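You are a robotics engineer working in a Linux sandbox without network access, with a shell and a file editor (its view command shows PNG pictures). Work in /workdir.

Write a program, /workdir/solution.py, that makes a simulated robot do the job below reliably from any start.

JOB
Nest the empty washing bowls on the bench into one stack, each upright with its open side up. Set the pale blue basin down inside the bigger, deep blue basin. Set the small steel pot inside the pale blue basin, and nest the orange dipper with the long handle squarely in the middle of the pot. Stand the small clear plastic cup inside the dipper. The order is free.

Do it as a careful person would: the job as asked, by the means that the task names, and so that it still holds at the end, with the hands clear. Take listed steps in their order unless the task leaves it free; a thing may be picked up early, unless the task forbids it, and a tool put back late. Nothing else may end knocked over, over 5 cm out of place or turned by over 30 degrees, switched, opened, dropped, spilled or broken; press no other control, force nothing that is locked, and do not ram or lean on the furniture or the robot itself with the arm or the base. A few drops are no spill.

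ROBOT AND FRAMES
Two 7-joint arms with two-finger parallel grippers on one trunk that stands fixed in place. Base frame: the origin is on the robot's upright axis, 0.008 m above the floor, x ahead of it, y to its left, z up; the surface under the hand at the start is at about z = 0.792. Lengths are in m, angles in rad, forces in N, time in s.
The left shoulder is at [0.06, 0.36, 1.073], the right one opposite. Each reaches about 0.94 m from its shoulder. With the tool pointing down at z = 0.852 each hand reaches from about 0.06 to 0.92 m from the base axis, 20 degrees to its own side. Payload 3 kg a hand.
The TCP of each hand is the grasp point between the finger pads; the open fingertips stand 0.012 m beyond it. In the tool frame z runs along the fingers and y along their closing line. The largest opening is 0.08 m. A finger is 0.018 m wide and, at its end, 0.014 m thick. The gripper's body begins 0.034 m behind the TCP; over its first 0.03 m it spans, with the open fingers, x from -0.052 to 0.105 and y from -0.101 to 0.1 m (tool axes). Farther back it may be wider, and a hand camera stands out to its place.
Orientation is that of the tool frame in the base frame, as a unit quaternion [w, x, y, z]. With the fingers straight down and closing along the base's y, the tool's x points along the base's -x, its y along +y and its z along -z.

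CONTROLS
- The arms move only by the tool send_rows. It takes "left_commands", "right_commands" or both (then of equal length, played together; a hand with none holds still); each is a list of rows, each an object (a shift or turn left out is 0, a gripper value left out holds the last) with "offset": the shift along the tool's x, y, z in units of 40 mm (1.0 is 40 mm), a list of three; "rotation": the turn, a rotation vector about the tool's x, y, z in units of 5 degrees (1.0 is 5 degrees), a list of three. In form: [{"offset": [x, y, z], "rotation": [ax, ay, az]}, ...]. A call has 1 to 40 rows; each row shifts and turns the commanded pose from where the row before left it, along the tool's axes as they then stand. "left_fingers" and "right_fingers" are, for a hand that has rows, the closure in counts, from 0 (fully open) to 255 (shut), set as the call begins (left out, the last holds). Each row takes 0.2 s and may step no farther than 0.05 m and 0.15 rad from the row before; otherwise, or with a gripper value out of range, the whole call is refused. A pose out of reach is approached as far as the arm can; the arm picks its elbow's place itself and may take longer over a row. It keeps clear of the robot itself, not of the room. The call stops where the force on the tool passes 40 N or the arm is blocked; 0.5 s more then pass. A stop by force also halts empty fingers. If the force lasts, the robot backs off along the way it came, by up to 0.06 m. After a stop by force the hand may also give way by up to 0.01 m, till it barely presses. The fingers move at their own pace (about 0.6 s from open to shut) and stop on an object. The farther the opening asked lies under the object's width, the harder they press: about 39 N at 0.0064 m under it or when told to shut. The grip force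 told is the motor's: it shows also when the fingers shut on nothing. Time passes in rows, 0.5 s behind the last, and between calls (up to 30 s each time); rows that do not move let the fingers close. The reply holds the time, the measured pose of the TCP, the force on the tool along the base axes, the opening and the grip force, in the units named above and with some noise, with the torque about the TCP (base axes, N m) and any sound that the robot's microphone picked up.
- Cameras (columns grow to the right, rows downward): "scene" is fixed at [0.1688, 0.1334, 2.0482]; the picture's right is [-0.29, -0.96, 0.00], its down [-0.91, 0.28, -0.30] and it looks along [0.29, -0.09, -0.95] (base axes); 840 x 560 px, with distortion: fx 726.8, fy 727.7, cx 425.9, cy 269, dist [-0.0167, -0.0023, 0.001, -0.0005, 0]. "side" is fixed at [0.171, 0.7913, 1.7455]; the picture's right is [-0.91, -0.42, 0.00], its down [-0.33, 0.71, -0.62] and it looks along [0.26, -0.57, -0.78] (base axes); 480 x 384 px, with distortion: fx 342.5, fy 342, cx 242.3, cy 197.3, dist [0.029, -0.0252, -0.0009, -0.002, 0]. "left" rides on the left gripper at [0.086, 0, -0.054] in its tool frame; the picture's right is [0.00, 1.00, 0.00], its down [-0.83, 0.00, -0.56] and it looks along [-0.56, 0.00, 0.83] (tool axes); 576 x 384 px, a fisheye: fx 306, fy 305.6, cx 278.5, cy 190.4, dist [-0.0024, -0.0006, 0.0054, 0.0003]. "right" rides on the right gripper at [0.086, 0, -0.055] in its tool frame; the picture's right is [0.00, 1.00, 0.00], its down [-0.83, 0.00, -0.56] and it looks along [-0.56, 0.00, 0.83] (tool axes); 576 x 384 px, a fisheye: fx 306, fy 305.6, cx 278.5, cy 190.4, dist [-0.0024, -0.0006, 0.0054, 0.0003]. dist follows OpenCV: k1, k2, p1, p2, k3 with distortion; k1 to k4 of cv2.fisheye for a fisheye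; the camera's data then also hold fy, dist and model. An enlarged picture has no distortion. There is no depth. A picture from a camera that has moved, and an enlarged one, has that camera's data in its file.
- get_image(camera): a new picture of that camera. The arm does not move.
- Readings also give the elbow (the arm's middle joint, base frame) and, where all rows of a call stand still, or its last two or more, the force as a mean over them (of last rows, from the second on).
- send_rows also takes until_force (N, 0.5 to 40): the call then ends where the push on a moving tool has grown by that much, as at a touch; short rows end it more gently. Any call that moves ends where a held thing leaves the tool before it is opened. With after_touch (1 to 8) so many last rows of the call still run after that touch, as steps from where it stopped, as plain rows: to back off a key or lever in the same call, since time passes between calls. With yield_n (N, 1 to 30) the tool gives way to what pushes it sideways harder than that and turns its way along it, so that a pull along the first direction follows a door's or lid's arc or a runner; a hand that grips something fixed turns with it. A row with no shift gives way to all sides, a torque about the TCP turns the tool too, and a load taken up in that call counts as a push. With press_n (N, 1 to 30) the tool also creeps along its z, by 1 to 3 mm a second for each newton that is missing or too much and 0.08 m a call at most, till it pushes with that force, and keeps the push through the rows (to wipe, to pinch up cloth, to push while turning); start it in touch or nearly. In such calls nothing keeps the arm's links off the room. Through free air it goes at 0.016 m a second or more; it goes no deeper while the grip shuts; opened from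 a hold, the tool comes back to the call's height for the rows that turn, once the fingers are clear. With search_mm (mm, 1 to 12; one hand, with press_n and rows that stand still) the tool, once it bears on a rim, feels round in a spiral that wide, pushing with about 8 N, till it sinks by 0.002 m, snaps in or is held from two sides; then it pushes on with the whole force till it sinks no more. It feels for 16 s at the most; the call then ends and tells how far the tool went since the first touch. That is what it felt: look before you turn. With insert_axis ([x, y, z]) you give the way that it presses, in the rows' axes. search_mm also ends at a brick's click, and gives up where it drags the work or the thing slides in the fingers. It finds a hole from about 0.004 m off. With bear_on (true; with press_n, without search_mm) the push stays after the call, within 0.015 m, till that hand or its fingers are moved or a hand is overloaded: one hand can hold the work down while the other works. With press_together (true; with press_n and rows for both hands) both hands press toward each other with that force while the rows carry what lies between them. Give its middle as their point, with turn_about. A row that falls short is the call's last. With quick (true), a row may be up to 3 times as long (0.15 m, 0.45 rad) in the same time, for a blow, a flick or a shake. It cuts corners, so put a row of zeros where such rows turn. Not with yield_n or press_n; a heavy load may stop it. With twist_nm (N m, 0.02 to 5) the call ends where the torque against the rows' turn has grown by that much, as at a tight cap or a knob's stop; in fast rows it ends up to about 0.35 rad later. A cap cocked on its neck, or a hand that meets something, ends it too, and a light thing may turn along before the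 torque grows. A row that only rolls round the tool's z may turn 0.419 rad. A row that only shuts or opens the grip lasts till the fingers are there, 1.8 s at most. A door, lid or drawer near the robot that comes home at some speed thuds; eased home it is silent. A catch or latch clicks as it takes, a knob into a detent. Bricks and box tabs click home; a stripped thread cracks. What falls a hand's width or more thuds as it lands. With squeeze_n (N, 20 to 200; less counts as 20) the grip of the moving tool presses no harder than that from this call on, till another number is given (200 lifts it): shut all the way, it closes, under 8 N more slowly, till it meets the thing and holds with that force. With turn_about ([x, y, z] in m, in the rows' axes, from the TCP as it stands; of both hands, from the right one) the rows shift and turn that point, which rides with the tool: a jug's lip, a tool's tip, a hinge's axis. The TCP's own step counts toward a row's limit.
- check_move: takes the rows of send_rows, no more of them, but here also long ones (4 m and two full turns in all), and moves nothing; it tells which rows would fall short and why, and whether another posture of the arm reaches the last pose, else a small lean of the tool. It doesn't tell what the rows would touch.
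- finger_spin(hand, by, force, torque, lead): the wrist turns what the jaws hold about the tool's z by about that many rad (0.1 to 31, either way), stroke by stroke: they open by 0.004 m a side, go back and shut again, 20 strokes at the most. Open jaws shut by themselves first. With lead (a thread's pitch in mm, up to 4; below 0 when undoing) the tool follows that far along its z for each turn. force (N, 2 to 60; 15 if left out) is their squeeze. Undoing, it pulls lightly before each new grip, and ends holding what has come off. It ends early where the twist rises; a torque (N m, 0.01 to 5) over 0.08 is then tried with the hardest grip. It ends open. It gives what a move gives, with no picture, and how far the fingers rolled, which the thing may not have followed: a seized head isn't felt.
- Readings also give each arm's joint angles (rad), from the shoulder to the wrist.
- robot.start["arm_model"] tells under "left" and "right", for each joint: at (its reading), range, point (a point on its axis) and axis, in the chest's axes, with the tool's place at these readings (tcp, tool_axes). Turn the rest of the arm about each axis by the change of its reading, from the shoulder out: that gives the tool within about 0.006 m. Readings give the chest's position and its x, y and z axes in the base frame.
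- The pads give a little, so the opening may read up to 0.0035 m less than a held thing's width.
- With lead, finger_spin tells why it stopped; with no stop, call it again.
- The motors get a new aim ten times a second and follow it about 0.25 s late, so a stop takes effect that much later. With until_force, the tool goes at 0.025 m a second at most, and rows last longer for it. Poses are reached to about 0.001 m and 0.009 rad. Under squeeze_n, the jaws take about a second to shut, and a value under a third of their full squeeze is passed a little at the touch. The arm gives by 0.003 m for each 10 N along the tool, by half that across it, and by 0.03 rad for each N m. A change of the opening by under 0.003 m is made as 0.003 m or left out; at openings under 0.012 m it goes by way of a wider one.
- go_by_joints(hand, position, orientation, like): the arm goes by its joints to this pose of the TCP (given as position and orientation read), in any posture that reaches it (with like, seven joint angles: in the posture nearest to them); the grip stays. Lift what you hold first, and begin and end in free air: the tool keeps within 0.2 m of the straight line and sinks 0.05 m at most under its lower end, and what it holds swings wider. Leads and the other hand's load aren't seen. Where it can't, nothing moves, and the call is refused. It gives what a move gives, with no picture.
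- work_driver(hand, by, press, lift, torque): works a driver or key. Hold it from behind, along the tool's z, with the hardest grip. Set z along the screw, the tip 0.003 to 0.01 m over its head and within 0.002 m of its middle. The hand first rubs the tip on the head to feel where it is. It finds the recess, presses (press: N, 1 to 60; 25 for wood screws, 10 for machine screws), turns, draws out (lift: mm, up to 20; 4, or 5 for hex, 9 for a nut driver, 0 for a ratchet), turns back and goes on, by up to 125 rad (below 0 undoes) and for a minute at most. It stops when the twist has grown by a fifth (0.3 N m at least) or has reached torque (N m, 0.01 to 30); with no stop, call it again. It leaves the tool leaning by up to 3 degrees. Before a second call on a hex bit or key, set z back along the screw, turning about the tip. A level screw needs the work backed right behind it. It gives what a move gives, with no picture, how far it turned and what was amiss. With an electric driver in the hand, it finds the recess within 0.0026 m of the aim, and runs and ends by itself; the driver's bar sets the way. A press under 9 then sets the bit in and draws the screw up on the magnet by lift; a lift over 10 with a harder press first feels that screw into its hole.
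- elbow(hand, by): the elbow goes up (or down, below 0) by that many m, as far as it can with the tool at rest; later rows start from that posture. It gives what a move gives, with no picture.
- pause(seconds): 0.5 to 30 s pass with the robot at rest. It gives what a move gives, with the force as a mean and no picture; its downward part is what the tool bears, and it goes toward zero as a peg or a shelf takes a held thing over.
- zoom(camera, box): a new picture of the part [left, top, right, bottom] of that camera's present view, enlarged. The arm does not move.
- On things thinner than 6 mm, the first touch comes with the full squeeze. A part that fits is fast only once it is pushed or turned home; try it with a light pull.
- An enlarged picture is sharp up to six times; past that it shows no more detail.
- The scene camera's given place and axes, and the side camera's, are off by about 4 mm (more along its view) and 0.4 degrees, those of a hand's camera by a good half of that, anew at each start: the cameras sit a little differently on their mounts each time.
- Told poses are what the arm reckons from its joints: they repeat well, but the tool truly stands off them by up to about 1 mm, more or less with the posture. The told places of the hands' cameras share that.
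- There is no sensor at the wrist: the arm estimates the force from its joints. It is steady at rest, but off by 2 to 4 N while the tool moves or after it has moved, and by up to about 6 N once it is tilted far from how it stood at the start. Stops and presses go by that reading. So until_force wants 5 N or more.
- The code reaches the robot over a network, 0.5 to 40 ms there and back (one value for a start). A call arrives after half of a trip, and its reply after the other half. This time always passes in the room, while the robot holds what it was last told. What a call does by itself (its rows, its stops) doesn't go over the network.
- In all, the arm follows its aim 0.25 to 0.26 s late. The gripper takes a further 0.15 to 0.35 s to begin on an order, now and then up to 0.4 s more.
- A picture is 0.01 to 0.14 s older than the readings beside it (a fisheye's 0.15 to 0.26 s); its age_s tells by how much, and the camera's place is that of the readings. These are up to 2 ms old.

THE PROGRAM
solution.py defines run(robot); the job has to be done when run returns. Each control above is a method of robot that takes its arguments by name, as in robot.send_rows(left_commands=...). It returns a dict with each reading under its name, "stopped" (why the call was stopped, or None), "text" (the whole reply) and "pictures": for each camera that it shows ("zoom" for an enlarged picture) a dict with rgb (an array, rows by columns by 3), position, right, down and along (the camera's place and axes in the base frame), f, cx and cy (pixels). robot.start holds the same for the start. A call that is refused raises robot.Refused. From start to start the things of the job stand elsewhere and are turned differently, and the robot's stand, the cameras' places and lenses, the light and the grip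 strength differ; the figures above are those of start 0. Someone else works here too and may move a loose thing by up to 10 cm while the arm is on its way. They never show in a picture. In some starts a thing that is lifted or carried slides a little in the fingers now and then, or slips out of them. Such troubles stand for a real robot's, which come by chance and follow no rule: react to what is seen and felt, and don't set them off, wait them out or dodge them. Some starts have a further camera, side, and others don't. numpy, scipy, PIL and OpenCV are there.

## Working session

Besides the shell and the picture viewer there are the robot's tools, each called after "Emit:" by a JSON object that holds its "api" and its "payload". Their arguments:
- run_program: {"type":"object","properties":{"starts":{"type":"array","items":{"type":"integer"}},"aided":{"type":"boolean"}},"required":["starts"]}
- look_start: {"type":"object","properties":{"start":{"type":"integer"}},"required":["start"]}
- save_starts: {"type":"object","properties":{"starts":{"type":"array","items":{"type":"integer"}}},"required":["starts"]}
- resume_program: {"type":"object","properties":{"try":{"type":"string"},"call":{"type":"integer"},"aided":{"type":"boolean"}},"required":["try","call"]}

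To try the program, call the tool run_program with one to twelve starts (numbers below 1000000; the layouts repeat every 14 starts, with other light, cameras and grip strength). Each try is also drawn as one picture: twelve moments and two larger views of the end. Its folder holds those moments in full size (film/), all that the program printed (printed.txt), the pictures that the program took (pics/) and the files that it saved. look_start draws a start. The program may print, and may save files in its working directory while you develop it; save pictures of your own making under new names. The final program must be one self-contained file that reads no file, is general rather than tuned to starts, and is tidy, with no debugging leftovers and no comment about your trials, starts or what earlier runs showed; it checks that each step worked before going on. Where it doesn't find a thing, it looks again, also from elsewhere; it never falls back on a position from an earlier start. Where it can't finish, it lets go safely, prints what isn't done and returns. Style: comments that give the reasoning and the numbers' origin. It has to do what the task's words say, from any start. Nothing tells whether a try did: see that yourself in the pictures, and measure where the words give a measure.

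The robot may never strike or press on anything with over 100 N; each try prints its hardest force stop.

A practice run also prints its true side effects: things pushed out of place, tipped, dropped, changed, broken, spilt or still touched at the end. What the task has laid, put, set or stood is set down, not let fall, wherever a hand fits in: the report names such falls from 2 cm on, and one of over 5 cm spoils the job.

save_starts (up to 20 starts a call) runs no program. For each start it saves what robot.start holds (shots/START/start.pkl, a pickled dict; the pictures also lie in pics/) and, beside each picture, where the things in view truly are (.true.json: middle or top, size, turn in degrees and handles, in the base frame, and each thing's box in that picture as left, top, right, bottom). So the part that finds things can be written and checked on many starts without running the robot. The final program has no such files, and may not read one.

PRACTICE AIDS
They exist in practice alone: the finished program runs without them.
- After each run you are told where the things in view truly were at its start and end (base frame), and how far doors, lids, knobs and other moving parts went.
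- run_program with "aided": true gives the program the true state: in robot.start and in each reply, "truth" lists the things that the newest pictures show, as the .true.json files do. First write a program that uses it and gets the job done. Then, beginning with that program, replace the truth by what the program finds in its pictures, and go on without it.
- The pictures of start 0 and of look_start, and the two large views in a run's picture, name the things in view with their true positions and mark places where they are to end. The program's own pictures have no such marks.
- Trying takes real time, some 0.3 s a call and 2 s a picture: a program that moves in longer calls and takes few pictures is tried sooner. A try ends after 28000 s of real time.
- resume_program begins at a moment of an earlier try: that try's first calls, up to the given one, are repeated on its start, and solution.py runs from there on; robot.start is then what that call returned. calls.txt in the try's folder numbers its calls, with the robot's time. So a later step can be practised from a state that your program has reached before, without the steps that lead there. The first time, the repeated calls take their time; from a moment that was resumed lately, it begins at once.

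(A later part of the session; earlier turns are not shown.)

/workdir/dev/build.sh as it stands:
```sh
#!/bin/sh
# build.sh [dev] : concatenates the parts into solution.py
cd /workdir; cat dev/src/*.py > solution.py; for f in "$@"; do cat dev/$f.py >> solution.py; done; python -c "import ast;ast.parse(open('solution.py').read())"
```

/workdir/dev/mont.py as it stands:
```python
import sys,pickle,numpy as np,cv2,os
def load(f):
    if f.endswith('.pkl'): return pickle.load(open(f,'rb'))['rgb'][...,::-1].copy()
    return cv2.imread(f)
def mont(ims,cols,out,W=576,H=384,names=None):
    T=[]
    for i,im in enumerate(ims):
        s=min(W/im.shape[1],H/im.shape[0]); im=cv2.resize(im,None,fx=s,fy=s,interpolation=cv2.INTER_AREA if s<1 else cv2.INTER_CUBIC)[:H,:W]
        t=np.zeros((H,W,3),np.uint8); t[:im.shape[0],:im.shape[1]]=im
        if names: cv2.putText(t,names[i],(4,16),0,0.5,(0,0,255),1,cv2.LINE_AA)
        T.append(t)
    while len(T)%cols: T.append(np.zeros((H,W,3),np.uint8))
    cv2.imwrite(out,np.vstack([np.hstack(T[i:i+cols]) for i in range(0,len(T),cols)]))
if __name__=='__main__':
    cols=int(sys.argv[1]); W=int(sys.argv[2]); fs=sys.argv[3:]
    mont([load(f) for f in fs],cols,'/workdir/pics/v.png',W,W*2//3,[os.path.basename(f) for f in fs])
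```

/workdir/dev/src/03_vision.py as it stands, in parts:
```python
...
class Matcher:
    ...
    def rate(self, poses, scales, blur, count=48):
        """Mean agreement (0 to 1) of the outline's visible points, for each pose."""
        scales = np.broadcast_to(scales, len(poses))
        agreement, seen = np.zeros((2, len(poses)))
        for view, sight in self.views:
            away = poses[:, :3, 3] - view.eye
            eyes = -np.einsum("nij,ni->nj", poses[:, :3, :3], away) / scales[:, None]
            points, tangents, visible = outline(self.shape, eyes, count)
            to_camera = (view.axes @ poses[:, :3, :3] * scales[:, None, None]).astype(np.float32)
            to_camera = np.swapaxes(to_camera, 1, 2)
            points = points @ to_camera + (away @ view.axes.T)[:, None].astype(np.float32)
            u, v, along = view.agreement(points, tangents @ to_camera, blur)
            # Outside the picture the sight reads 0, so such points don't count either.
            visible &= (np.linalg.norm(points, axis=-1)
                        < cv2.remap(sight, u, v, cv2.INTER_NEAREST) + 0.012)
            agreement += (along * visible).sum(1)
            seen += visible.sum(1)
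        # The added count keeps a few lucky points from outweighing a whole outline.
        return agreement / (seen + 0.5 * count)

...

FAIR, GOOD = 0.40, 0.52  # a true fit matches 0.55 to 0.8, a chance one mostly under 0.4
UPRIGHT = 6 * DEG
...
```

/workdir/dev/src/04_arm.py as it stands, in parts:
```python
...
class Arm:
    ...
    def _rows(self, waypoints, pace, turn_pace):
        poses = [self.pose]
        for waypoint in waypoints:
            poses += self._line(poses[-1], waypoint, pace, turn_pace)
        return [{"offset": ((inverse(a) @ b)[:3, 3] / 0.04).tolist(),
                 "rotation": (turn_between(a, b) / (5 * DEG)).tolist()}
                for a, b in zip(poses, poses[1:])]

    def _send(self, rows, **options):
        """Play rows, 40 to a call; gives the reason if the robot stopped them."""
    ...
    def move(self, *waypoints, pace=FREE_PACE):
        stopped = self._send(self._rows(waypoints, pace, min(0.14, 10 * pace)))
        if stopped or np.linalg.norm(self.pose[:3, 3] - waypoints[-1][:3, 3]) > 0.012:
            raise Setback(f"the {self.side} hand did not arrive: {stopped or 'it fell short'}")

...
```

View /workdir/pics/v.png

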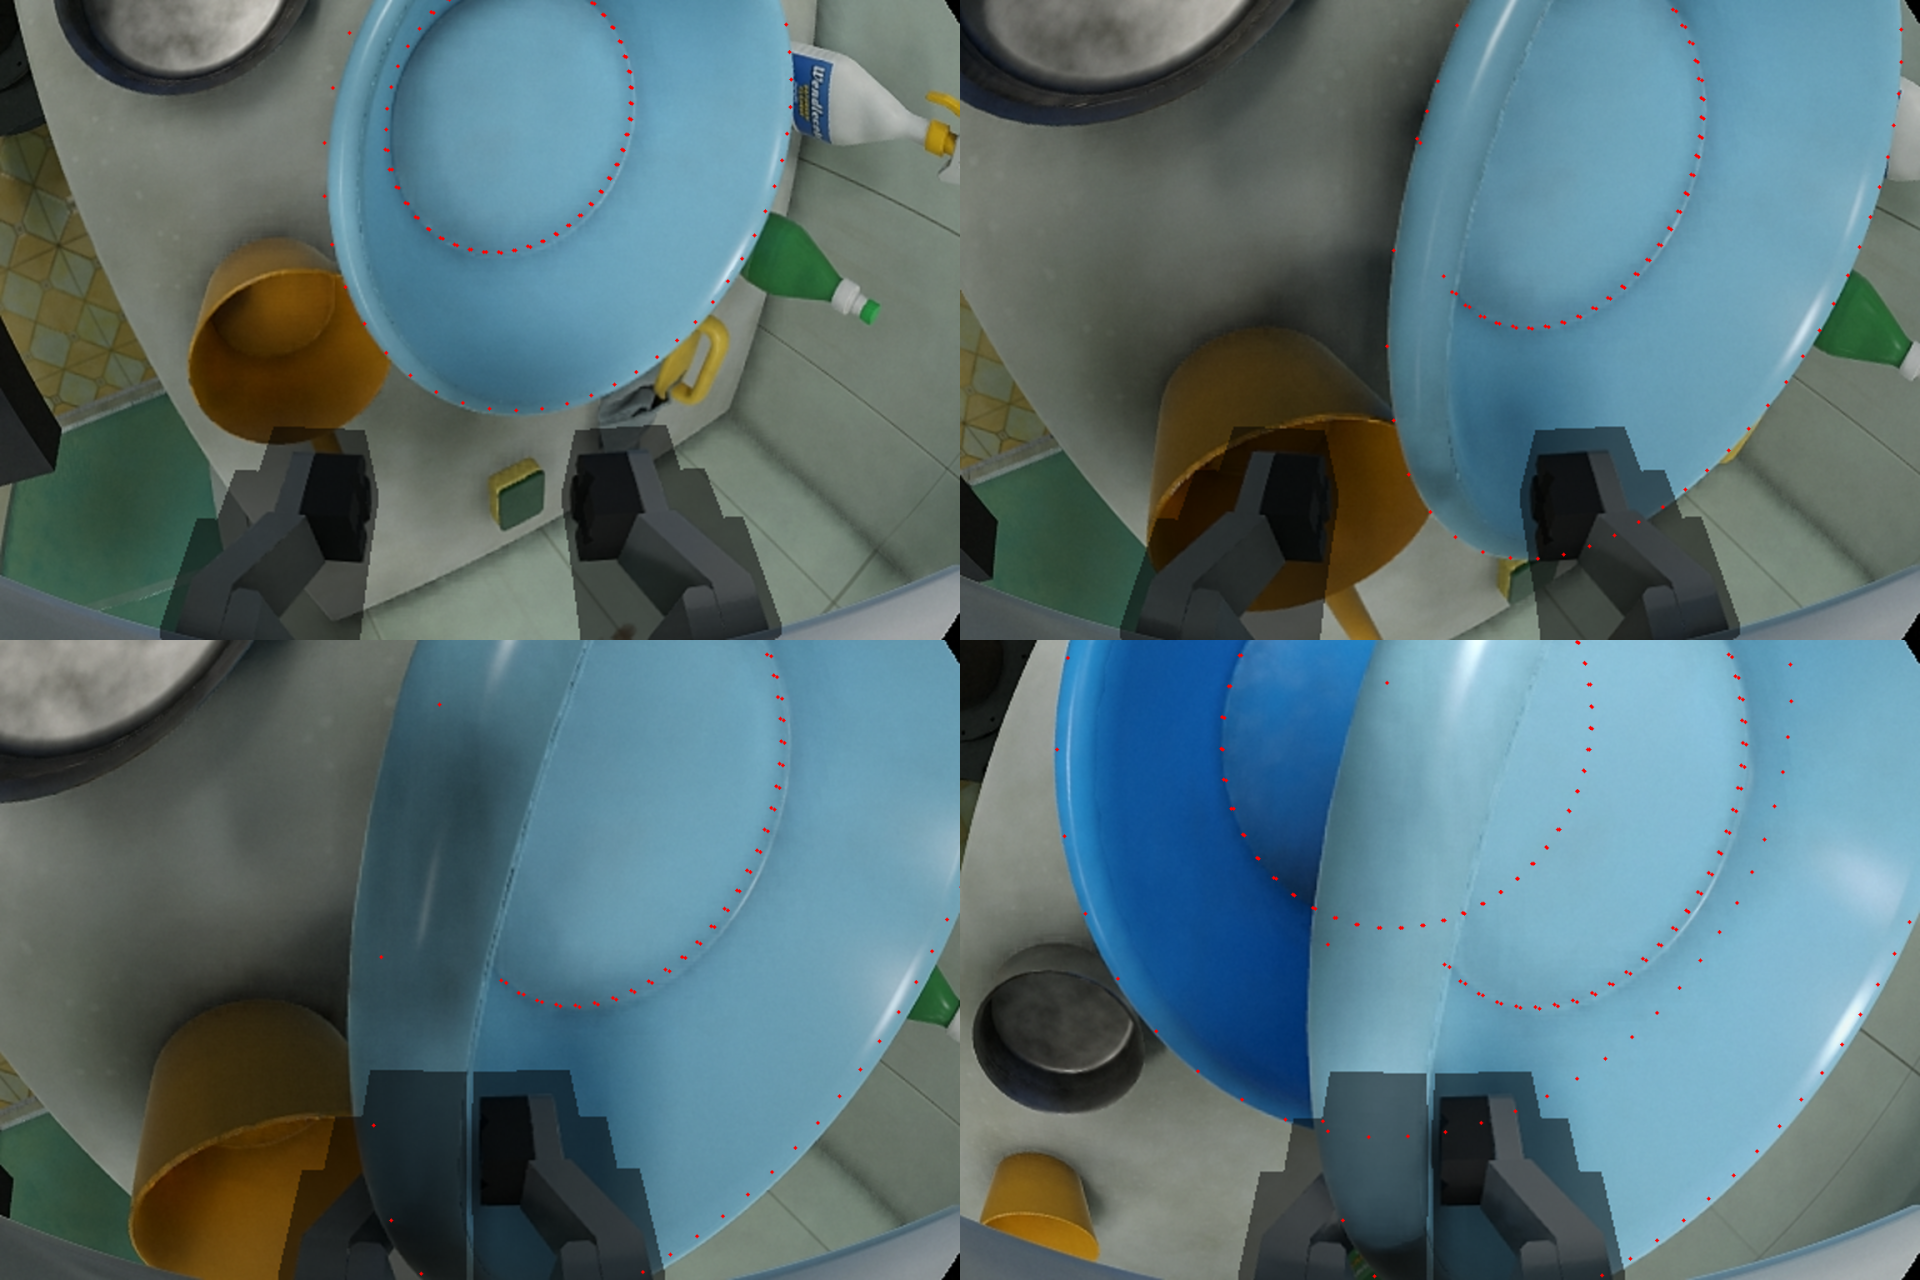

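```bash
cd /workdir/dev && python - <<'E'
s=open('src/03_vision.py').read()
s=s.replace('seen + 0.5 * count','seen + 0.25 * count').replace('FAIR, GOOD = 0.40, 0.52','FAIR, GOOD = 0.42, 0.55')
open('src/03_vision.py','w').write(s)
s=open('src/04_arm.py').read()
s=s.replace('''        stopped = self._send(self._rows(waypoints, pace, min(0.14, 10 * pace)))
''','''        # A picture is up to 0.26 s old; after two still rows it shows the hand at rest.
        stopped = self._send(self._rows(waypoints, pace, min(0.14, 10 * pace)) + [{}] * 2)
''')
open('src/04_arm.py','w').write(s)
E
./build.sh wrap
```

```text
(no output)
```

Emit:
{"api": "run_program", "payload": {"starts": [2], "aided": true}}

```text
start 2: the program ran to its end; ended at 190 s after 93 calls; force stops 0; side effects: none; picture: runs/010_start2/film.png
truly, at the start (base frame, m): pale blue basin middle [0.646, -0.243, 0.862], turned -85.0 degrees; big blue basin middle [0.573, 0.222, 0.885], turned -85.0 degrees; steel pot middle [0.413, -0.114, 0.822], turned -85.0 degrees; orange water dipper middle [0.44, -0.397, 0.842], turned -85.0 degrees; clear dosing cup middle [0.471, 0.654, 0.831], turned 90.0 degrees; toilet roll middle [0.916, 0.201, 1.504], turned -96.0 degrees; green spout cap middle [0.88, -0.352, 1.027], turned -95.0 degrees; conditioner bottle middle [0.869, 0.337, 1.554], turned -86.0 degrees; toilet roll middle [0.927, 0.07, 1.504], turned -85.0 degrees
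truly, at the end (base frame, m): pale blue basin middle [0.567, 0.221, 0.866], turned -39.0 degrees; big blue basin middle [0.573, 0.222, 0.885], turned -85.0 degrees; steel pot middle [0.582, 0.239, 0.83], turned -69.0 degrees; orange water dipper middle [0.432, -0.419, 0.832], turned -101.0 degrees; clear dosing cup middle [0.471, 0.654, 0.831], turned 90.0 degrees; crumpled tissue middle [0.522, 0.797, 0.803], its own corners [[0.534, 0.745, 0.82], [0.519, 0.721, 0.796], [0.52, 0.871, 0.796], [0.527, 0.868, 0.822]], 29% lying open; sponge middle [0.658, -0.694, 0.812]; blue bench drawer middle [0.444, 0.581, 0.665], slid to 0.0 (shut 0.0, open 0.33); crumpled tissue middle [0.614, 0.857, 0.832], its own corners [[0.629, 0.843, 0.796], [0.608, 0.795, 0.796], [0.561, 0.876, 0.879], [0.634, 0.934, 0.8]], 71% lying open
truly, parts that move: yellow bench drawer slides from 0 (shut) to 330 (open) mm: 0 at the start, 0 to 0 on the way, 0 at the end; green bench drawer slides from 0 (shut) to 330 (open) mm: 0 at the start, 0 to 0 on the way, 0 at the end; spray bottle trigger turns from 0 (shut) to 20 (open) degrees: -0 at the start, -0 to -0 on the way, -0 at the end; blue bench drawer slides from 0 (shut) to 330 (open) mm: 0 at the start, 0 to 0 on the way, 0 at the end
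Looking again: the right hand did not arrive: stopped in row 12 (right hand): the held thing left the tool; the commanded pose is now the measured one
Not done: the orange dipper is not nested in the steel pot.
Not done: the clear cup is not nested in the orange dipper.
```

```bash
cd /workdir && grep -v "search\|pic" runs/010_start2/log.txt | cut -c1-170 | sed "s/'squeeze_n'/sq/; s/'until_force'/uf/" | tail -n +7
```

```text
    find big bl at [0.571 0.221 0.797] tilt 0.0 s 1.000 m 0.82 | err [-1.9 -0.8  1.4] truetilt 0 bench 0.7974 (0.8s)
    find pale b at [ 0.644 -0.244  0.797] tilt 0.0 s 0.992 m 0.76 | err [-2.  -1.5  0.9] truetilt 0 bench 0.7974 (1.0s)
    find steel  at [ 0.411 -0.115  0.798] tilt 0.0 s 0.982 m 0.74 | err [-1.5 -1.1  1.7] truetilt 0 bench 0.7974 (1.2s)
    find orange at [ 0.433 -0.344  0.798] tilt 0.0 s 0.993 m 0.69 | err [-2.   0.4  2.3] truetilt 0 bench 0.7976 (1.3s)
    find clear  at [0.469 0.653 0.795] tilt 0.0 s 1.009 m 0.63 | err [-2.  -0.6 -0.9] truetilt 0 bench 0.7974 (1.4s)
#11 t30.8 r n17  [ 0.331 -0.621  1.078] F [0.7, 1.4, 0.0] op 0.08 0.1  
#12 check every row is in reach
    choose left az 180 z [ 0.47 -0.   -0.88] x [ 0.  1. -0.] (1.8s)
#13 t32.6 l n4 {sq: 200, 'left_fingers': 115} [0.33  0.621 1.081] F [0.0, 0.8, 0.7] op 0.044 0.1  
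#14 t38.5 l n27  [ 0.451 -0.245  1.076] F [1.4, 0.2, 1.1] op 0.044 0.1  
    track pale b at [ 0.644 -0.243  0.8  ] tilt 0.0 s 0.992 m 0.71 | err [-1.6  0.1  3.8] truetilt 0 (0.1s)
#16 t41.4 l n11  [ 0.453 -0.244  0.952] F [1.0, 0.1, 1.4] op 0.044 0.1  
    track pale b at [ 0.643 -0.243  0.802] tilt 0.0 s 0.986 m 0.70 | err [-3.3  0.3  5.2] truetilt 0 (0.2s)
#18 t45.0 l n14 {uf: 6} [ 0.475 -0.243  0.909] F [1.6, -0.8, 0.4] op 0.044 0.0  
#19 t46.8 l n4 {sq: 200, 'left_fingers': 255} [ 0.474 -0.243  0.909] F [1.9, -2.2, 2.0] op 0.0124 34.2  
#20 t48.3 l n5  [ 0.474 -0.242  0.94 ] F [2.0, -0.1, -1.5] op 0.0042 33.8  
    look_at_load pale b at [ 0.639 -0.23   0.823] tilt 2.9 s 0.986 m 0.62 | err [ 7.4 -1.1  2. ] truetilt 2 tcp r,z 0.1704 0.1094 (0.2s)
#22 check every row is in reach
#23 t52.2 l n16  [ 0.473 -0.242  1.122] F [1.1, -0.1, -1.4] op 0.0042 34.6  
#24 t55.4 l n12  [0.452 0.1   1.122] F [1.5, -0.1, -2.4] op 0.0042 34.2  
    look_at_load pale b at [0.574 0.22  1.013] tilt 0.5 s 0.986 m 0.64 | err [7.8 3.6 1.2] truetilt 1 tcp r,z 0.1709 0.1106 (0.2s)
    track big bl at [0.573 0.224 0.799] tilt 0.0 s 1.000 m 0.45 | err [-0.4  2.2  2.8] truetilt 0 (0.2s)
#26 t58.9 l n13  [0.471 0.121 1.012] F [0.1, 0.0, -2.9] op 0.0042 33.9  
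    look_at_load pale b at [0.566 0.221 0.861] tilt 14.3 s 0.986 m 0.60 | err [ 6.7  4.7 -1.5] truetilt 14 tcp r,z 0.1709 0.1120 (0.2s)
#28 t61.8 l n11 {uf: 6} [0.471 0.121 0.975] F [0.8, -0.8, 1.1] op 0.0042 33.4  
#29 t63.1 l n4 {sq: 20, 'left_fingers': 255} [0.471 0.121 0.975] F [0.9, -0.2, 0.4] op 0.0042 20.5  
#30 t66.8 l n16  [0.462 0.108 0.922] F [1.1, -1.7, 7.7] op 0.0292 22.9  
#31 t68.4 l n4 {sq: 200, 'left_fingers': 115} [0.46  0.109 0.918] F [-0.4, -1.0, -0.4] op 0.044 0.0  
#32 t71.7 l n14  [0.459 0.11  1.078] F [0.6, 0.3, 0.5] op 0.044 0.1  
    track pale b at [0.565 0.219 0.804] tilt 0.0 s 0.986 m 0.72 | err [-2.4 -2.1  3.1] truetilt 0 (0.1s)
#34 check every row is in reach
    choose left az -150 z [ 0.04  0.02 -1.  ] x [-0.5   0.87 -0.  ] (1.7s)
#35 t75.2 l n4 {sq: 200, 'left_fingers': 159} [0.459 0.11  1.077] F [0.5, 0.3, 0.5] op 0.03 0.0  
#36 t77.7 l n10  [ 0.355 -0.149  1.077] F [1.5, -0.6, 1.3] op 0.03 0.0  
    track steel  at [ 0.412 -0.114  0.799] tilt 0.0 s 0.982 m 0.80 | err [-0.6  0.1  3.1] truetilt 0 (0.1s)
#38 t81.6 l n16  [ 0.354 -0.147  0.885] F [0.5, 0.0, 1.3] op 0.03 0.0  
    track steel  at [ 0.412 -0.113  0.8  ] tilt 0.0 s 0.982 m 0.80 | err [-1.1  0.5  3.8] truetilt 0 (0.2s)
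#40 t85.2 l n14 {uf: 6} [ 0.355 -0.146  0.835] F [1.2, -0.7, 0.6] op 0.03 0.1  
#41 t86.9 l n4 {sq: 200, 'left_fingers': 255} [ 0.356 -0.145  0.835] F [0.4, -0.3, 0.6] op 0.0028 34.4  
#42 t88.4 l n5  [ 0.356 -0.146  0.865] F [1.1, 1.2, -1.9] op 0.0028 34.2  
    look_at_load steel  at [ 0.413 -0.116  0.829] tilt 1.6 s 0.982 m 0.60 | err [1.5 1.1 2.3] truetilt 1 tcp r,z 0.0642 0.0371 (0.2s)
#44 check every row is in reach
#45 t92.2 l n15  [ 0.356 -0.146  1.039] F [0.9, -0.4, -1.9] op 0.0028 33.8  
#46 t95.3 l n13  [0.535 0.195 1.038] F [1.6, 0.4, -2.0] op 0.0028 34.0  
    look_at_load steel  at [0.582 0.238 1.001] tilt 0.3 s 0.982 m 0.61 | err [1.1 1.4 1.5] truetilt 1 tcp r,z 0.0640 0.0379 (0.2s)
    track pale b at [0.566 0.22  0.805] tilt 0.0 s 0.986 m 0.68 | err [-1.3 -0.5  4.3] truetilt 0 (0.1s)
#48 t99.1 l n15  [0.538 0.197 0.883] F [0.1, -0.2, -2.4] op 0.0028 34.1  
    look_at_load steel  at [0.582 0.24  0.841] tilt 4.3 s 0.982 m 0.61 | err [0.2 1.4 1.5] truetilt 5 tcp r,z 0.0642 0.0375 (0.2s)
#50 t102.1 l n11 {uf: 6} [0.539 0.197 0.852] F [-0.8, -0.3, 0.0] op 0.0028 34.0 STOP stopped in row 11 (left hand): the force on the tool changed by as much as
#51 t103.9 l n4 {sq: 200, 'left_fingers': 159} [0.539 0.197 0.85 ] F [0.3, -0.1, 1.1] op 0.0298 0.1  
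#52 t108.2 l n19  [0.54  0.198 1.077] F [1.1, 0.4, 0.4] op 0.0298 0.0  
    track steel  at [0.58  0.239 0.806] tilt 0.0 s 0.982 m 0.80 | err [-1.7 -0.1  1.9] truetilt 0 (0.1s)
#54 t113.7 l n16  [0.331 0.62  1.079] F [1.2, -0.7, 0.0] op 0.0298 0.0  
#55 check every row is in reach
    choose right az -55 z [-0.09  0.13 -0.99] x [-0.82 -0.57 -0.  ] (1.6s)
#56 t115.6 r n4 {sq: 200, 'right_fingers': 172} [ 0.331 -0.62   1.078] F [1.0, -0.4, 0.5] op 0.0256 0.1  
#57 t118.1 r n10  [ 0.472 -0.398  1.077] F [-1.2, 0.0, 0.3] op 0.0256 0.1  
    track orange at [ 0.433 -0.343  0.798] tilt 0.0 s 0.993 m 0.73 | err [-1.8  0.8  2. ] truetilt 0 (0.1s)
#59 t121.7 r n14  [ 0.472 -0.398  0.917] F [-0.1, -0.7, 0.9] op 0.0256 0.0  
    track orange at [ 0.434 -0.344  0.798] tilt 0.0 s 0.992 m 0.72 | err [-1.1  0.2  2.4] truetilt 0 (0.3s)
#61 t125.3 r n14 {uf: 6} [ 0.468 -0.392  0.868] F [-0.2, -0.5, 1.3] op 0.0256 0.1  
#62 t127.0 r n4 {sq: 200, 'right_fingers': 255} [ 0.467 -0.392  0.868] F [-0.2, -0.2, 2.9] op 0.0044 33.9  
#63 t128.6 r n5  [ 0.468 -0.392  0.898] F [1.1, 0.3, -1.5] op 0.0044 34.1  
    look_at_load orange at [ 0.435 -0.345  0.827] tilt 1.7 s 0.992 m 0.61 | err [-0.7  0.1  1.1] truetilt 1 tcp r,z 0.0588 0.0699 (0.2s)
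#65 check every row is in reach
#66 t131.6 r n15  [ 0.467 -0.392  1.052] F [-0.5, -0.5, 0.7] op 0.0 26.1 STOP stopped in row 12 (right hand): the held thing left the tool; the commanded pose is now the 
Looking again: the right hand did not arrive: stopped in row 12 (right hand): the held thing left the tool; the commanded pose is now the measured one.
#67 t133.3 r n4 {sq: 200, 'right_fingers': 172} [ 0.467 -0.392  1.052] F [-0.8, -0.4, 0.5] op 0.026 0.1  
#68 t134.7 r n4  [ 0.467 -0.392  1.078] F [0.3, 0.5, -1.2] op 0.026 0.1  
#69 t137.2 r n10  [ 0.33  -0.62   1.078] F [2.0, -0.6, 0.6] op 0.026 0.2  
#70 t139.2 l n7  [0.451 0.55  1.182] F [0.8, -0.2, 1.4] op 0.0298 0.2  
#72 t142.6 l n14  [0.45  0.15  1.184] F [0.4, 0.2, 0.9] op 0.0298 0.0  
#74 t146.6 l n17  [0.328 0.62  1.077] F [0.8, 0.6, 1.0] op 0.0298 0.0  
#75 t148.5 r n7  [ 0.451 -0.55   1.182] F [1.2, 0.5, -1.7] op 0.026 0.0  
#77 t151.9 r n14  [ 0.45  -0.15   1.182] F [0.4, -1.5, 0.0] op 0.026 0.1  
    find big bl at [0.571 0.221 0.796] tilt 0.0 s 1.000 m 0.74 | err [-1.7 -0.8 -0.5] truetilt 0 bench 0.7974 (0.6s)
    find pale b at [0.565 0.22  0.802] tilt 0.0 s 0.992 m 0.81 | err [-2.3 -1.5  1.4] truetilt 0 bench 0.7974 (1.0s)
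    find steel  at [0.58  0.238 0.804] tilt 0.0 s 0.982 m 0.80 | err [-1.7 -0.8  0.5] truetilt 0 bench 0.7974 (1.2s)
    find none bench 0.7974 (1.1s)
    find clear  at [0.468 0.652 0.797] tilt 0.0 s 1.009 m 0.62 | err [-2.7 -1.8  0.7] truetilt 0 bench 0.7974 (1.2s)
#79 t160.9 r n17  [ 0.33  -0.62   1.077] F [0.6, -0.7, 0.3] op 0.026 0.0  
#80 t162.8 l n7  [0.36  0.779 1.118] F [0.2, 1.6, 0.9] op 0.0298 0.0  
#82 t166.6 l n16  [0.62  0.381 1.097] F [-0.1, 0.8, 0.0] op 0.0298 0.0  
#84 t170.2 l n15  [0.361 0.05  1.12 ] F [-0.3, 0.9, 1.3] op 0.0298 0.0  
#86 t174.6 l n19  [0.328 0.62  1.078] F [1.0, 1.1, 0.6] op 0.0298 0.0  
#87 t176.5 r n7  [ 0.36  -0.78   1.118] F [1.0, 0.6, -0.7] op 0.026 0.1  
#89 t180.3 r n16  [ 0.619 -0.379  1.096] F [-0.2, -1.1, -0.3] op 0.026 0.0  
#91 t183.7 r n14  [ 0.359 -0.051  1.117] F [0.7, -0.7, -0.8] op 0.026 0.1  
    find none bench 0.7974 (2.4s)
#93 t190.4 r n19  [ 0.33  -0.619  1.075] F [-1.0, 0.6, 2.0] op 0.026 0.0  
Not done: the orange dipper is not nested in the steel pot.
Not done: the clear cup is not nested in the orange dipper.
```

```bash
cd /workdir/runs/010_start2 && ls pics/*.png | tail -14 | tr '\n' ' '; python ../../dev/mont.py 2 800 $(ls pics/*right.png | tail -6 | head -4)
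```

```text
pics/068_left.png pics/074_right.png pics/076_right.png pics/081_right.png pics/089_left.png pics/092_left.png pics/095_right.png pics/098_right.png pics/102_left.png pics/104_left.png pics/107_left.png pics/110_right.png pics/113_right.png pics/115_right.png 
```

View /workdir/pics/v.png

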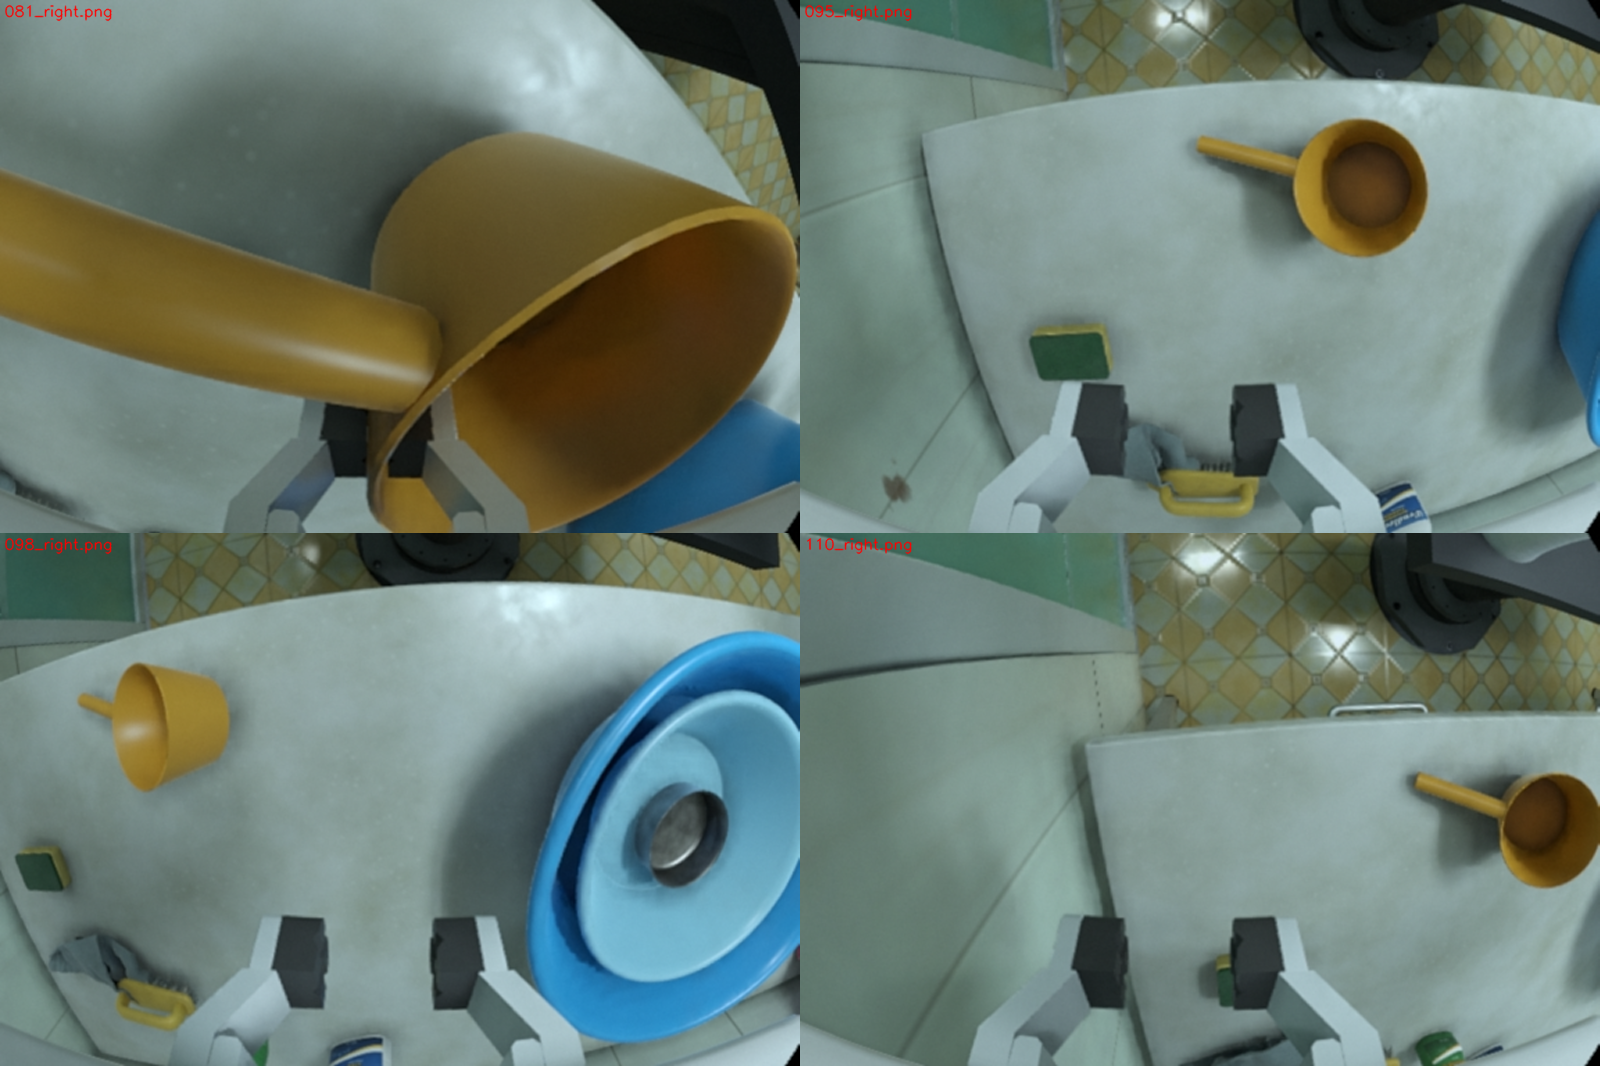

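Emit:
{"api": "run_program", "payload": {"starts": [0,1,3,4,5,6,7,8], "aided": true}}

```text
start 0: the program ran to its end; ended at 283 s after 133 calls; force stops 0; side effects: dose cup tipped; picture: runs/011_start0/film.png
truly, at the start (base frame, m): pale blue basin middle [0.619, -0.2, 0.857], turned -88.0 degrees; big blue basin middle [0.57, 0.268, 0.881], turned -88.0 degrees; steel pot middle [0.393, -0.059, 0.818], turned -88.0 degrees; orange water dipper middle [0.404, -0.342, 0.838], turned -88.0 degrees; clear dosing cup middle [0.375, 0.569, 0.827], turned 25.0 degrees; green spout cap middle [0.846, -0.321, 1.023], turned -98.0 degrees; washing-up liquid middle [0.846, -0.321, 0.904], turned -98.0 degrees; spray bottle trigger middle [0.946, -0.133, 1.017], turned to -0.0 degrees (shut 0.0, open 20.0)
truly, at the end (base frame, m): 
truly, parts that move: spray bottle trigger turns from 0 (shut) to 20 (open) degrees: -0 at the start, -0 to -0 on the way, -0 at the end; green bench drawer slides from 0 (shut) to 330 (open) mm: 0 at the start, 0 to 0 on the way, 0 at the end; blue bench drawer slides from 0 (shut) to 330 (open) mm: 0 at the start, 0 to 0 on the way, 0 at the end; yellow bench drawer slides from 0 (shut) to 330 (open) mm: 0 at the start, 0 to 0 on the way, 0 at the end
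Looking again: the right hand did not arrive: stopped in row 11 (right hand): the held thing left the tool; the commanded pose is now the measured one
Not done: the clear cup is not nested in the orange dipper.

start 1: the program ran to its end; ended at 467 s after 223 calls; force stops 0; side effects: dose cup tipped; picture: runs/011_start1/film.png
truly, at the start (base frame, m): pale blue basin middle [0.65, -0.328, 0.868], turned -95.0 degrees; big blue basin middle [0.737, 0.189, 0.891], turned -4.0 degrees; steel pot middle [0.445, -0.158, 0.828], turned -95.0 degrees; orange water dipper middle [0.419, -0.44, 0.848], turned -95.0 degrees; clear dosing cup middle [0.64, 0.562, 0.837], turned 118.0 degrees
truly, at the end (base frame, m): pale blue basin middle [0.742, 0.192, 0.872], turned -76.0 degrees; big blue basin middle [0.737, 0.189, 0.891], turned -4.0 degrees; steel pot middle [0.761, 0.208, 0.836], turned -54.0 degrees; orange water dipper middle [0.734, 0.164, 0.86], turned -120.0 degrees; clear dosing cup middle [0.644, -0.352, 0.837], turned 20.0 degrees; sponge middle [0.579, -0.773, 0.818]
truly, parts that move: yellow bench drawer slides from 0 (shut) to 330 (open) mm: 0 at the start, 0 to 0 on the way, 0 at the end; green bench drawer slides from 0 (shut) to 330 (open) mm: 0 at the start, 0 to 0 on the way, 0 at the end; spray bottle trigger turns from 0 (shut) to 20 (open) degrees: -0 at the start, -0 to -0 on the way, -0 at the end
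Looking again: the left hand did not arrive: stopped in row 9 (left hand): the held thing left the tool; the commanded pose is now the measured one.
Looking again: the right hand did not arrive: stopped in row 6 (right hand): the held thing left the tool; the commanded pose is now the measured one.
Looking again: the right hand did not arrive: stopped in row 15 (right hand): the held thing left the tool; the commanded pose is now the measured one
Not done: the clear cup is not nested in the orange dipper.

start 3: the program ran to its end; ended at 380 s after 150 calls; force stops 0; side effects: pale basin was dropped, not set down; pale blue basin was let fall 17 cm into its place; picture: runs/011_start3/film.png
truly, at the start (base frame, m): pale blue basin middle [0.65, -0.141, 0.856], turned -86.0 degrees; big blue basin middle [0.526, 0.369, 0.879], turned -1.0 degrees; steel pot middle [0.419, -0.008, 0.817], turned -86.0 degrees; orange water dipper middle [0.441, -0.291, 0.837], turned -86.0 degrees; clear dosing cup middle [0.304, 0.786, 0.826], turned 54.0 degrees; green spout cap middle [0.881, -0.253, 1.022], turned -96.0 degrees
truly, at the end (base frame, m): pale blue basin middle [0.53, 0.382, 0.86], turned -146.0 degrees; big blue basin middle [0.526, 0.372, 0.879], turned -1.0 degrees; steel pot middle [0.419, -0.008, 0.817], turned -86.0 degrees; orange water dipper middle [0.441, -0.291, 0.837], turned -86.0 degrees; clear dosing cup middle [0.304, 0.786, 0.826], turned 54.0 degrees; crumpled tissue middle [0.552, 0.774, 0.797], its own corners [[0.564, 0.721, 0.815], [0.548, 0.698, 0.791], [0.551, 0.848, 0.791], [0.558, 0.845, 0.817]], 29% lying open; sponge middle [0.654, -0.592, 0.807]; blue bench drawer middle [0.471, 0.559, 0.659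], slid to 0.0 (shut 0.0, open 0.33); crumpled tissue middle [0.645, 0.833, 0.826], its own corners [[0.66, 0.818, 0.791], [0.639, 0.77, 0.791], [0.592, 0.852, 0.873], [0.667, 0.909, 0.795]], 71% lying open
truly, parts that move: blue bench drawer slides from 0 (shut) to 330 (open) mm: 0 at the start, 0 to 0 on the way, 0 at the end; spray bottle trigger turns from 0 (shut) to 20 (open) degrees: -0 at the start, -0 to -0 on the way, -0 at the end; green bench drawer slides from 0 (shut) to 330 (open) mm: 0 at the start, 0 to 0 on the way, 0 at the end
Looking again: the big blue basin is not where it was expected.
Looking again: no grip on the pale blue basin is within reach.
Looking again: no grip on the pale blue basin is within reach.
Looking again: no grip on the pale blue basin is within reach.
Looking again: no grip on the pale blue basin is within reach.
Looking again: no grip on the pale blue basin is within reach.
Looking again: no grip on the pale blue basin is within reach.
Looking again: no grip on the pale blue basin is within reach.
Looking again: no grip on the pale blue basin is within reach.
Looking again: no grip on the pale blue basin is within reach.
Looking again: no grip on the pale blue basin is within reach.
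Looking again: no grip on the pale blue basin is within reach.
Not done: the pale blue basin is not nested in the big blue basin.
Not done: the steel pot is not nested in the pale blue basin.
Not done: the orange dipper is not nested in the steel pot.
Not done: the clear cup is not nested in the orange dipper.

start 4: the program ran to its end; ended at 517 s after 254 calls; force stops 0; side effects: none; picture: runs/011_start4/film.png
truly, at the start (base frame, m): pale blue basin middle [0.597, -0.215, 0.858], turned -94.0 degrees; big blue basin middle [0.597, 0.256, 0.881], turned -94.0 degrees; steel pot middle [0.387, -0.051, 0.818], turned -94.0 degrees; orange water dipper middle [0.368, -0.543, 0.839], turned -136.0 degrees; clear dosing cup middle [0.489, 0.722, 0.828], turned 30.0 degrees
truly, at the end (base frame, m): pale blue basin middle [0.602, 0.261, 0.862], turned -47.0 degrees; big blue basin middle [0.597, 0.256, 0.881], turned -94.0 degrees; steel pot middle [0.621, 0.277, 0.826], turned -74.0 degrees; orange water dipper middle [0.583, 0.241, 0.851], turned -135.0 degrees; clear dosing cup middle [0.491, -0.132, 0.828], turned 50.0 degrees; sponge middle [0.538, -0.662, 0.809]; crumpled tissue middle [0.624, 0.632, 0.799], its own corners [[0.628, 0.579, 0.817], [0.61, 0.558, 0.793], [0.634, 0.705, 0.793], [0.64, 0.702, 0.819]], 29% lying open
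truly, parts that move: green bench drawer slides from 0 (shut) to 330 (open) mm: 0 at the start, 0 to 0 on the way, 0 at the end; blue bench drawer slides from 0 (shut) to 330 (open) mm: 0 at the start, 0 to 0 on the way, 0 at the end; spray bottle trigger turns from 0 (shut) to 20 (open) degrees: -0 at the start, -0 to -0 on the way, -0 at the end
Looking again: the clear cup is not where it was expected.
Not done: the clear cup is not nested in the orange dipper.

start 5: the program ran to its end; ended at 520 s after 253 calls; force stops 0; side effects: none; picture: runs/011_start5/film.png
truly, at the start (base frame, m): pale blue basin middle [0.593, -0.322, 0.874], turned -96.0 degrees; big blue basin middle [0.615, 0.148, 0.897], turned -96.0 degrees; steel pot middle [0.391, -0.149, 0.834], turned -96.0 degrees; orange water dipper middle [0.359, -0.43, 0.854], turned -96.0 degrees; clear dosing cup middle [0.558, 0.479, 0.843], turned -52.0 degrees
truly, at the end (base frame, m): pale blue basin middle [0.616, 0.152, 0.878], turned -74.0 degrees; big blue basin middle [0.615, 0.148, 0.897], turned -96.0 degrees; steel pot middle [0.637, 0.165, 0.842], turned -82.0 degrees; orange water dipper middle [0.594, 0.142, 0.866], turned -150.0 degrees; clear dosing cup middle [0.492, -0.239, 0.843], turned -79.0 degrees; sponge middle [0.513, -0.766, 0.824]; crumpled tissue middle [0.668, 0.595, 0.814], its own corners [[0.67, 0.541, 0.832], [0.65, 0.522, 0.808], [0.681, 0.668, 0.808], [0.688, 0.664, 0.834]], 29% lying open
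truly, parts that move: spray bottle trigger turns from 0 (shut) to 20 (open) degrees: -0 at the start, -0 to -0 on the way, -0 at the end; green bench drawer slides from 0 (shut) to 330 (open) mm: 0 at the start, 0 to 0 on the way, 0 at the end
Looking again: the left hand did not arrive: stopped in row 4 (left hand): the held thing left the tool; the commanded pose is now the measured one.
Looking again: the orange dipper is not where it was expected.
Not done: the clear cup is not nested in the orange dipper.

start 6: the program ran to its end; ended at 476 s after 185 calls; force stops 0; side effects: none; picture: runs/011_start6/film.png
truly, at the start (base frame, m): pale blue basin middle [0.619, -0.177, 0.872], turned -86.0 degrees; big blue basin middle [0.556, 0.29, 0.895], turned -86.0 degrees; steel pot middle [0.389, -0.043, 0.832], turned -86.0 degrees; orange water dipper middle [0.409, -0.325, 0.852], turned -86.0 degrees; clear dosing cup middle [0.427, 0.758, 0.841], turned -58.0 degrees; green spout cap middle [0.85, -0.291, 1.037], turned -96.0 degrees; cream cleaner middle [0.856, 0.383, 1.565], turned -83.0 degrees; conditioner bottle middle [0.865, 0.256, 1.56], turned -88.0 degrees; cream cleaner middle [0.848, 0.483, 1.565], turned -91.0 degrees
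truly, at the end (base frame, m): pale blue basin middle [0.553, 0.301, 0.876], turned -39.0 degrees; big blue basin middle [0.556, 0.29, 0.895], turned -86.0 degrees; steel pot middle [0.389, -0.043, 0.832], turned -86.0 degrees; orange water dipper middle [0.409, -0.325, 0.852], turned -86.0 degrees; clear dosing cup middle [0.427, 0.758, 0.841], turned -58.0 degrees; crumpled tissue middle [0.529, 0.724, 0.813], its own corners [[0.54, 0.672, 0.83], [0.524, 0.649, 0.806], [0.528, 0.798, 0.806], [0.535, 0.795, 0.832]], 29% lying open; sponge middle [0.621, -0.628, 0.822]; crumpled tissue middle [0.622, 0.782, 0.842], its own corners [[0.637, 0.767, 0.806], [0.615, 0.72, 0.806], [0.57, 0.802, 0.889], [0.644, 0.858, 0.81]], 71% lying open; blue bench drawer middle [0.446, 0.51, 0.675], slid to 0.0 (shut 0.0, open 0.33)
truly, parts that move: green bench drawer slides from 0 (shut) to 330 (open) mm: 0 at the start, 0 to 0 on the way, 0 at the end; spray bottle trigger turns from 0 (shut) to 20 (open) degrees: -0 at the start, -0 to -0 on the way, -0 at the end; blue bench drawer slides from 0 (shut) to 330 (open) mm: 0 at the start, 0 to 0 on the way, 0 at the end
Looking again: the right hand did not arrive: it fell short.
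Looking again: no grip on the pale blue basin is within reach.
Looking again: no grip on the pale blue basin is within reach.
Looking again: no grip on the pale blue basin is within reach.
Looking again: no grip on the pale blue basin is within reach.
Looking again: no grip on the pale blue basin is within reach.
Looking again: no grip on the pale blue basin is within reach.
Looking again: no grip on the pale blue basin is within reach.
Looking again: no grip on the pale blue basin is within reach.
Looking again: no grip on the pale blue basin is within reach.
Looking again: no grip on the pale blue basin is within reach.
Looking again: no grip on the pale blue basin is within reach.
Not done: the pale blue basin is not nested in the big blue basin.
Not done: the steel pot is not nested in the pale blue basin.
Not done: the orange dipper is not nested in the steel pot.
Not done: the clear cup is not nested in the orange dipper.

start 7: the program ran to its end; ended at 497 s after 246 calls; force stops 0; side effects: dose cup tipped; picture: runs/011_start7/film.png
truly, at the start (base frame, m): pale blue basin middle [0.64, -0.316, 0.868], turned -87.0 degrees; big blue basin middle [0.588, 0.152, 0.891], turned -87.0 degrees; steel pot middle [0.413, -0.177, 0.828], turned -87.0 degrees; orange water dipper middle [0.426, -0.46, 0.848], turned -87.0 degrees; clear dosing cup middle [0.532, 0.498, 0.837], turned 132.0 degrees
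truly, at the end (base frame, m): pale blue basin middle [0.593, 0.148, 0.871], turned -90.0 degrees; big blue basin middle [0.588, 0.152, 0.891], turned -87.0 degrees; steel pot middle [0.608, 0.166, 0.836], turned -87.0 degrees; orange water dipper middle [0.57, 0.131, 0.86], turned -136.0 degrees; clear dosing cup middle [0.531, -0.164, 0.829], turned 129.0 degrees; crumpled tissue middle [0.563, 0.73, 0.808], its own corners [[0.573, 0.677, 0.826], [0.557, 0.654, 0.802], [0.565, 0.803, 0.802], [0.572, 0.801, 0.828]], 29% lying open; sponge middle [0.631, -0.767, 0.818]; crumpled tissue middle [0.658, 0.786, 0.838], its own corners [[0.672, 0.77, 0.802], [0.65, 0.724, 0.802], [0.606, 0.807, 0.885], [0.682, 0.861, 0.806]], 71% lying open
truly, parts that move: spray bottle trigger turns from 0 (shut) to 20 (open) degrees: -0 at the start, -0 to -0 on the way, -0 at the end
Looking again: the right hand did not arrive: stopped in row 11 (right hand): the held thing left the tool; the commanded pose is now the measured one
Looking again: the right hand was stopped: stopped in row 7 (right hand): the held thing left the tool; the commanded pose is now the measured one.
Not done: the clear cup is not nested in the orange dipper.

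start 8: the program ran to its end; ended at 229 s after 111 calls; force stops 0; side effects: none; picture: runs/011_start8/film.png
truly, at the start (base frame, m): pale blue basin middle [0.61, -0.215, 0.862], turned -88.0 degrees; big blue basin middle [0.567, 0.254, 0.885], turned -88.0 degrees; steel pot middle [0.386, -0.072, 0.823], turned -88.0 degrees; orange water dipper middle [0.394, -0.355, 0.843], turned -88.0 degrees; clear dosing cup middle [0.49, 0.669, 0.832], turned 25.0 degrees
truly, at the end (base frame, m): pale blue basin middle [0.564, 0.257, 0.866], turned -27.0 degrees; big blue basin middle [0.567, 0.254, 0.885], turned -88.0 degrees; steel pot middle [0.577, 0.277, 0.831], turned -70.0 degrees; orange water dipper middle [0.478, -0.211, 0.832], turned -103.0 degrees; clear dosing cup middle [0.49, 0.669, 0.832], turned 25.0 degrees; crumpled tissue middle [0.557, 0.694, 0.803], its own corners [[0.566, 0.641, 0.821], [0.55, 0.618, 0.797], [0.56, 0.767, 0.797], [0.567, 0.765, 0.823]], 29% lying open; sponge middle [0.592, -0.666, 0.813]; crumpled tissue middle [0.653, 0.748, 0.832], its own corners [[0.667, 0.732, 0.797], [0.643, 0.686, 0.797], [0.601, 0.77, 0.879], [0.678, 0.823, 0.801]], 71% lying open; yellow bench drawer middle [0.496, -0.609, 0.665], slid to 0.0 (shut 0.0, open 0.33)
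truly, parts that move: yellow bench drawer slides from 0 (shut) to 330 (open) mm: 0 at the start, 0 to 0 on the way, 0 at the end; green bench drawer slides from 0 (shut) to 330 (open) mm: 0 at the start, 0 to 0 on the way, 0 at the end; blue bench drawer slides from 0 (shut) to 330 (open) mm: 0 at the start, 0 to 0 on the way, 0 at the end; spray bottle trigger turns from 0 (shut) to 20 (open) degrees: -0 at the start, -0 to -0 on the way, -0 at the end
Looking again: the left hand did not arrive: stopped in row 11 (left hand): the held thing left the tool; the commanded pose is now the measured one.
Not done: the orange dipper is not nested in the steel pot.
Not done: the clear cup is not nested in the orange dipper.
```

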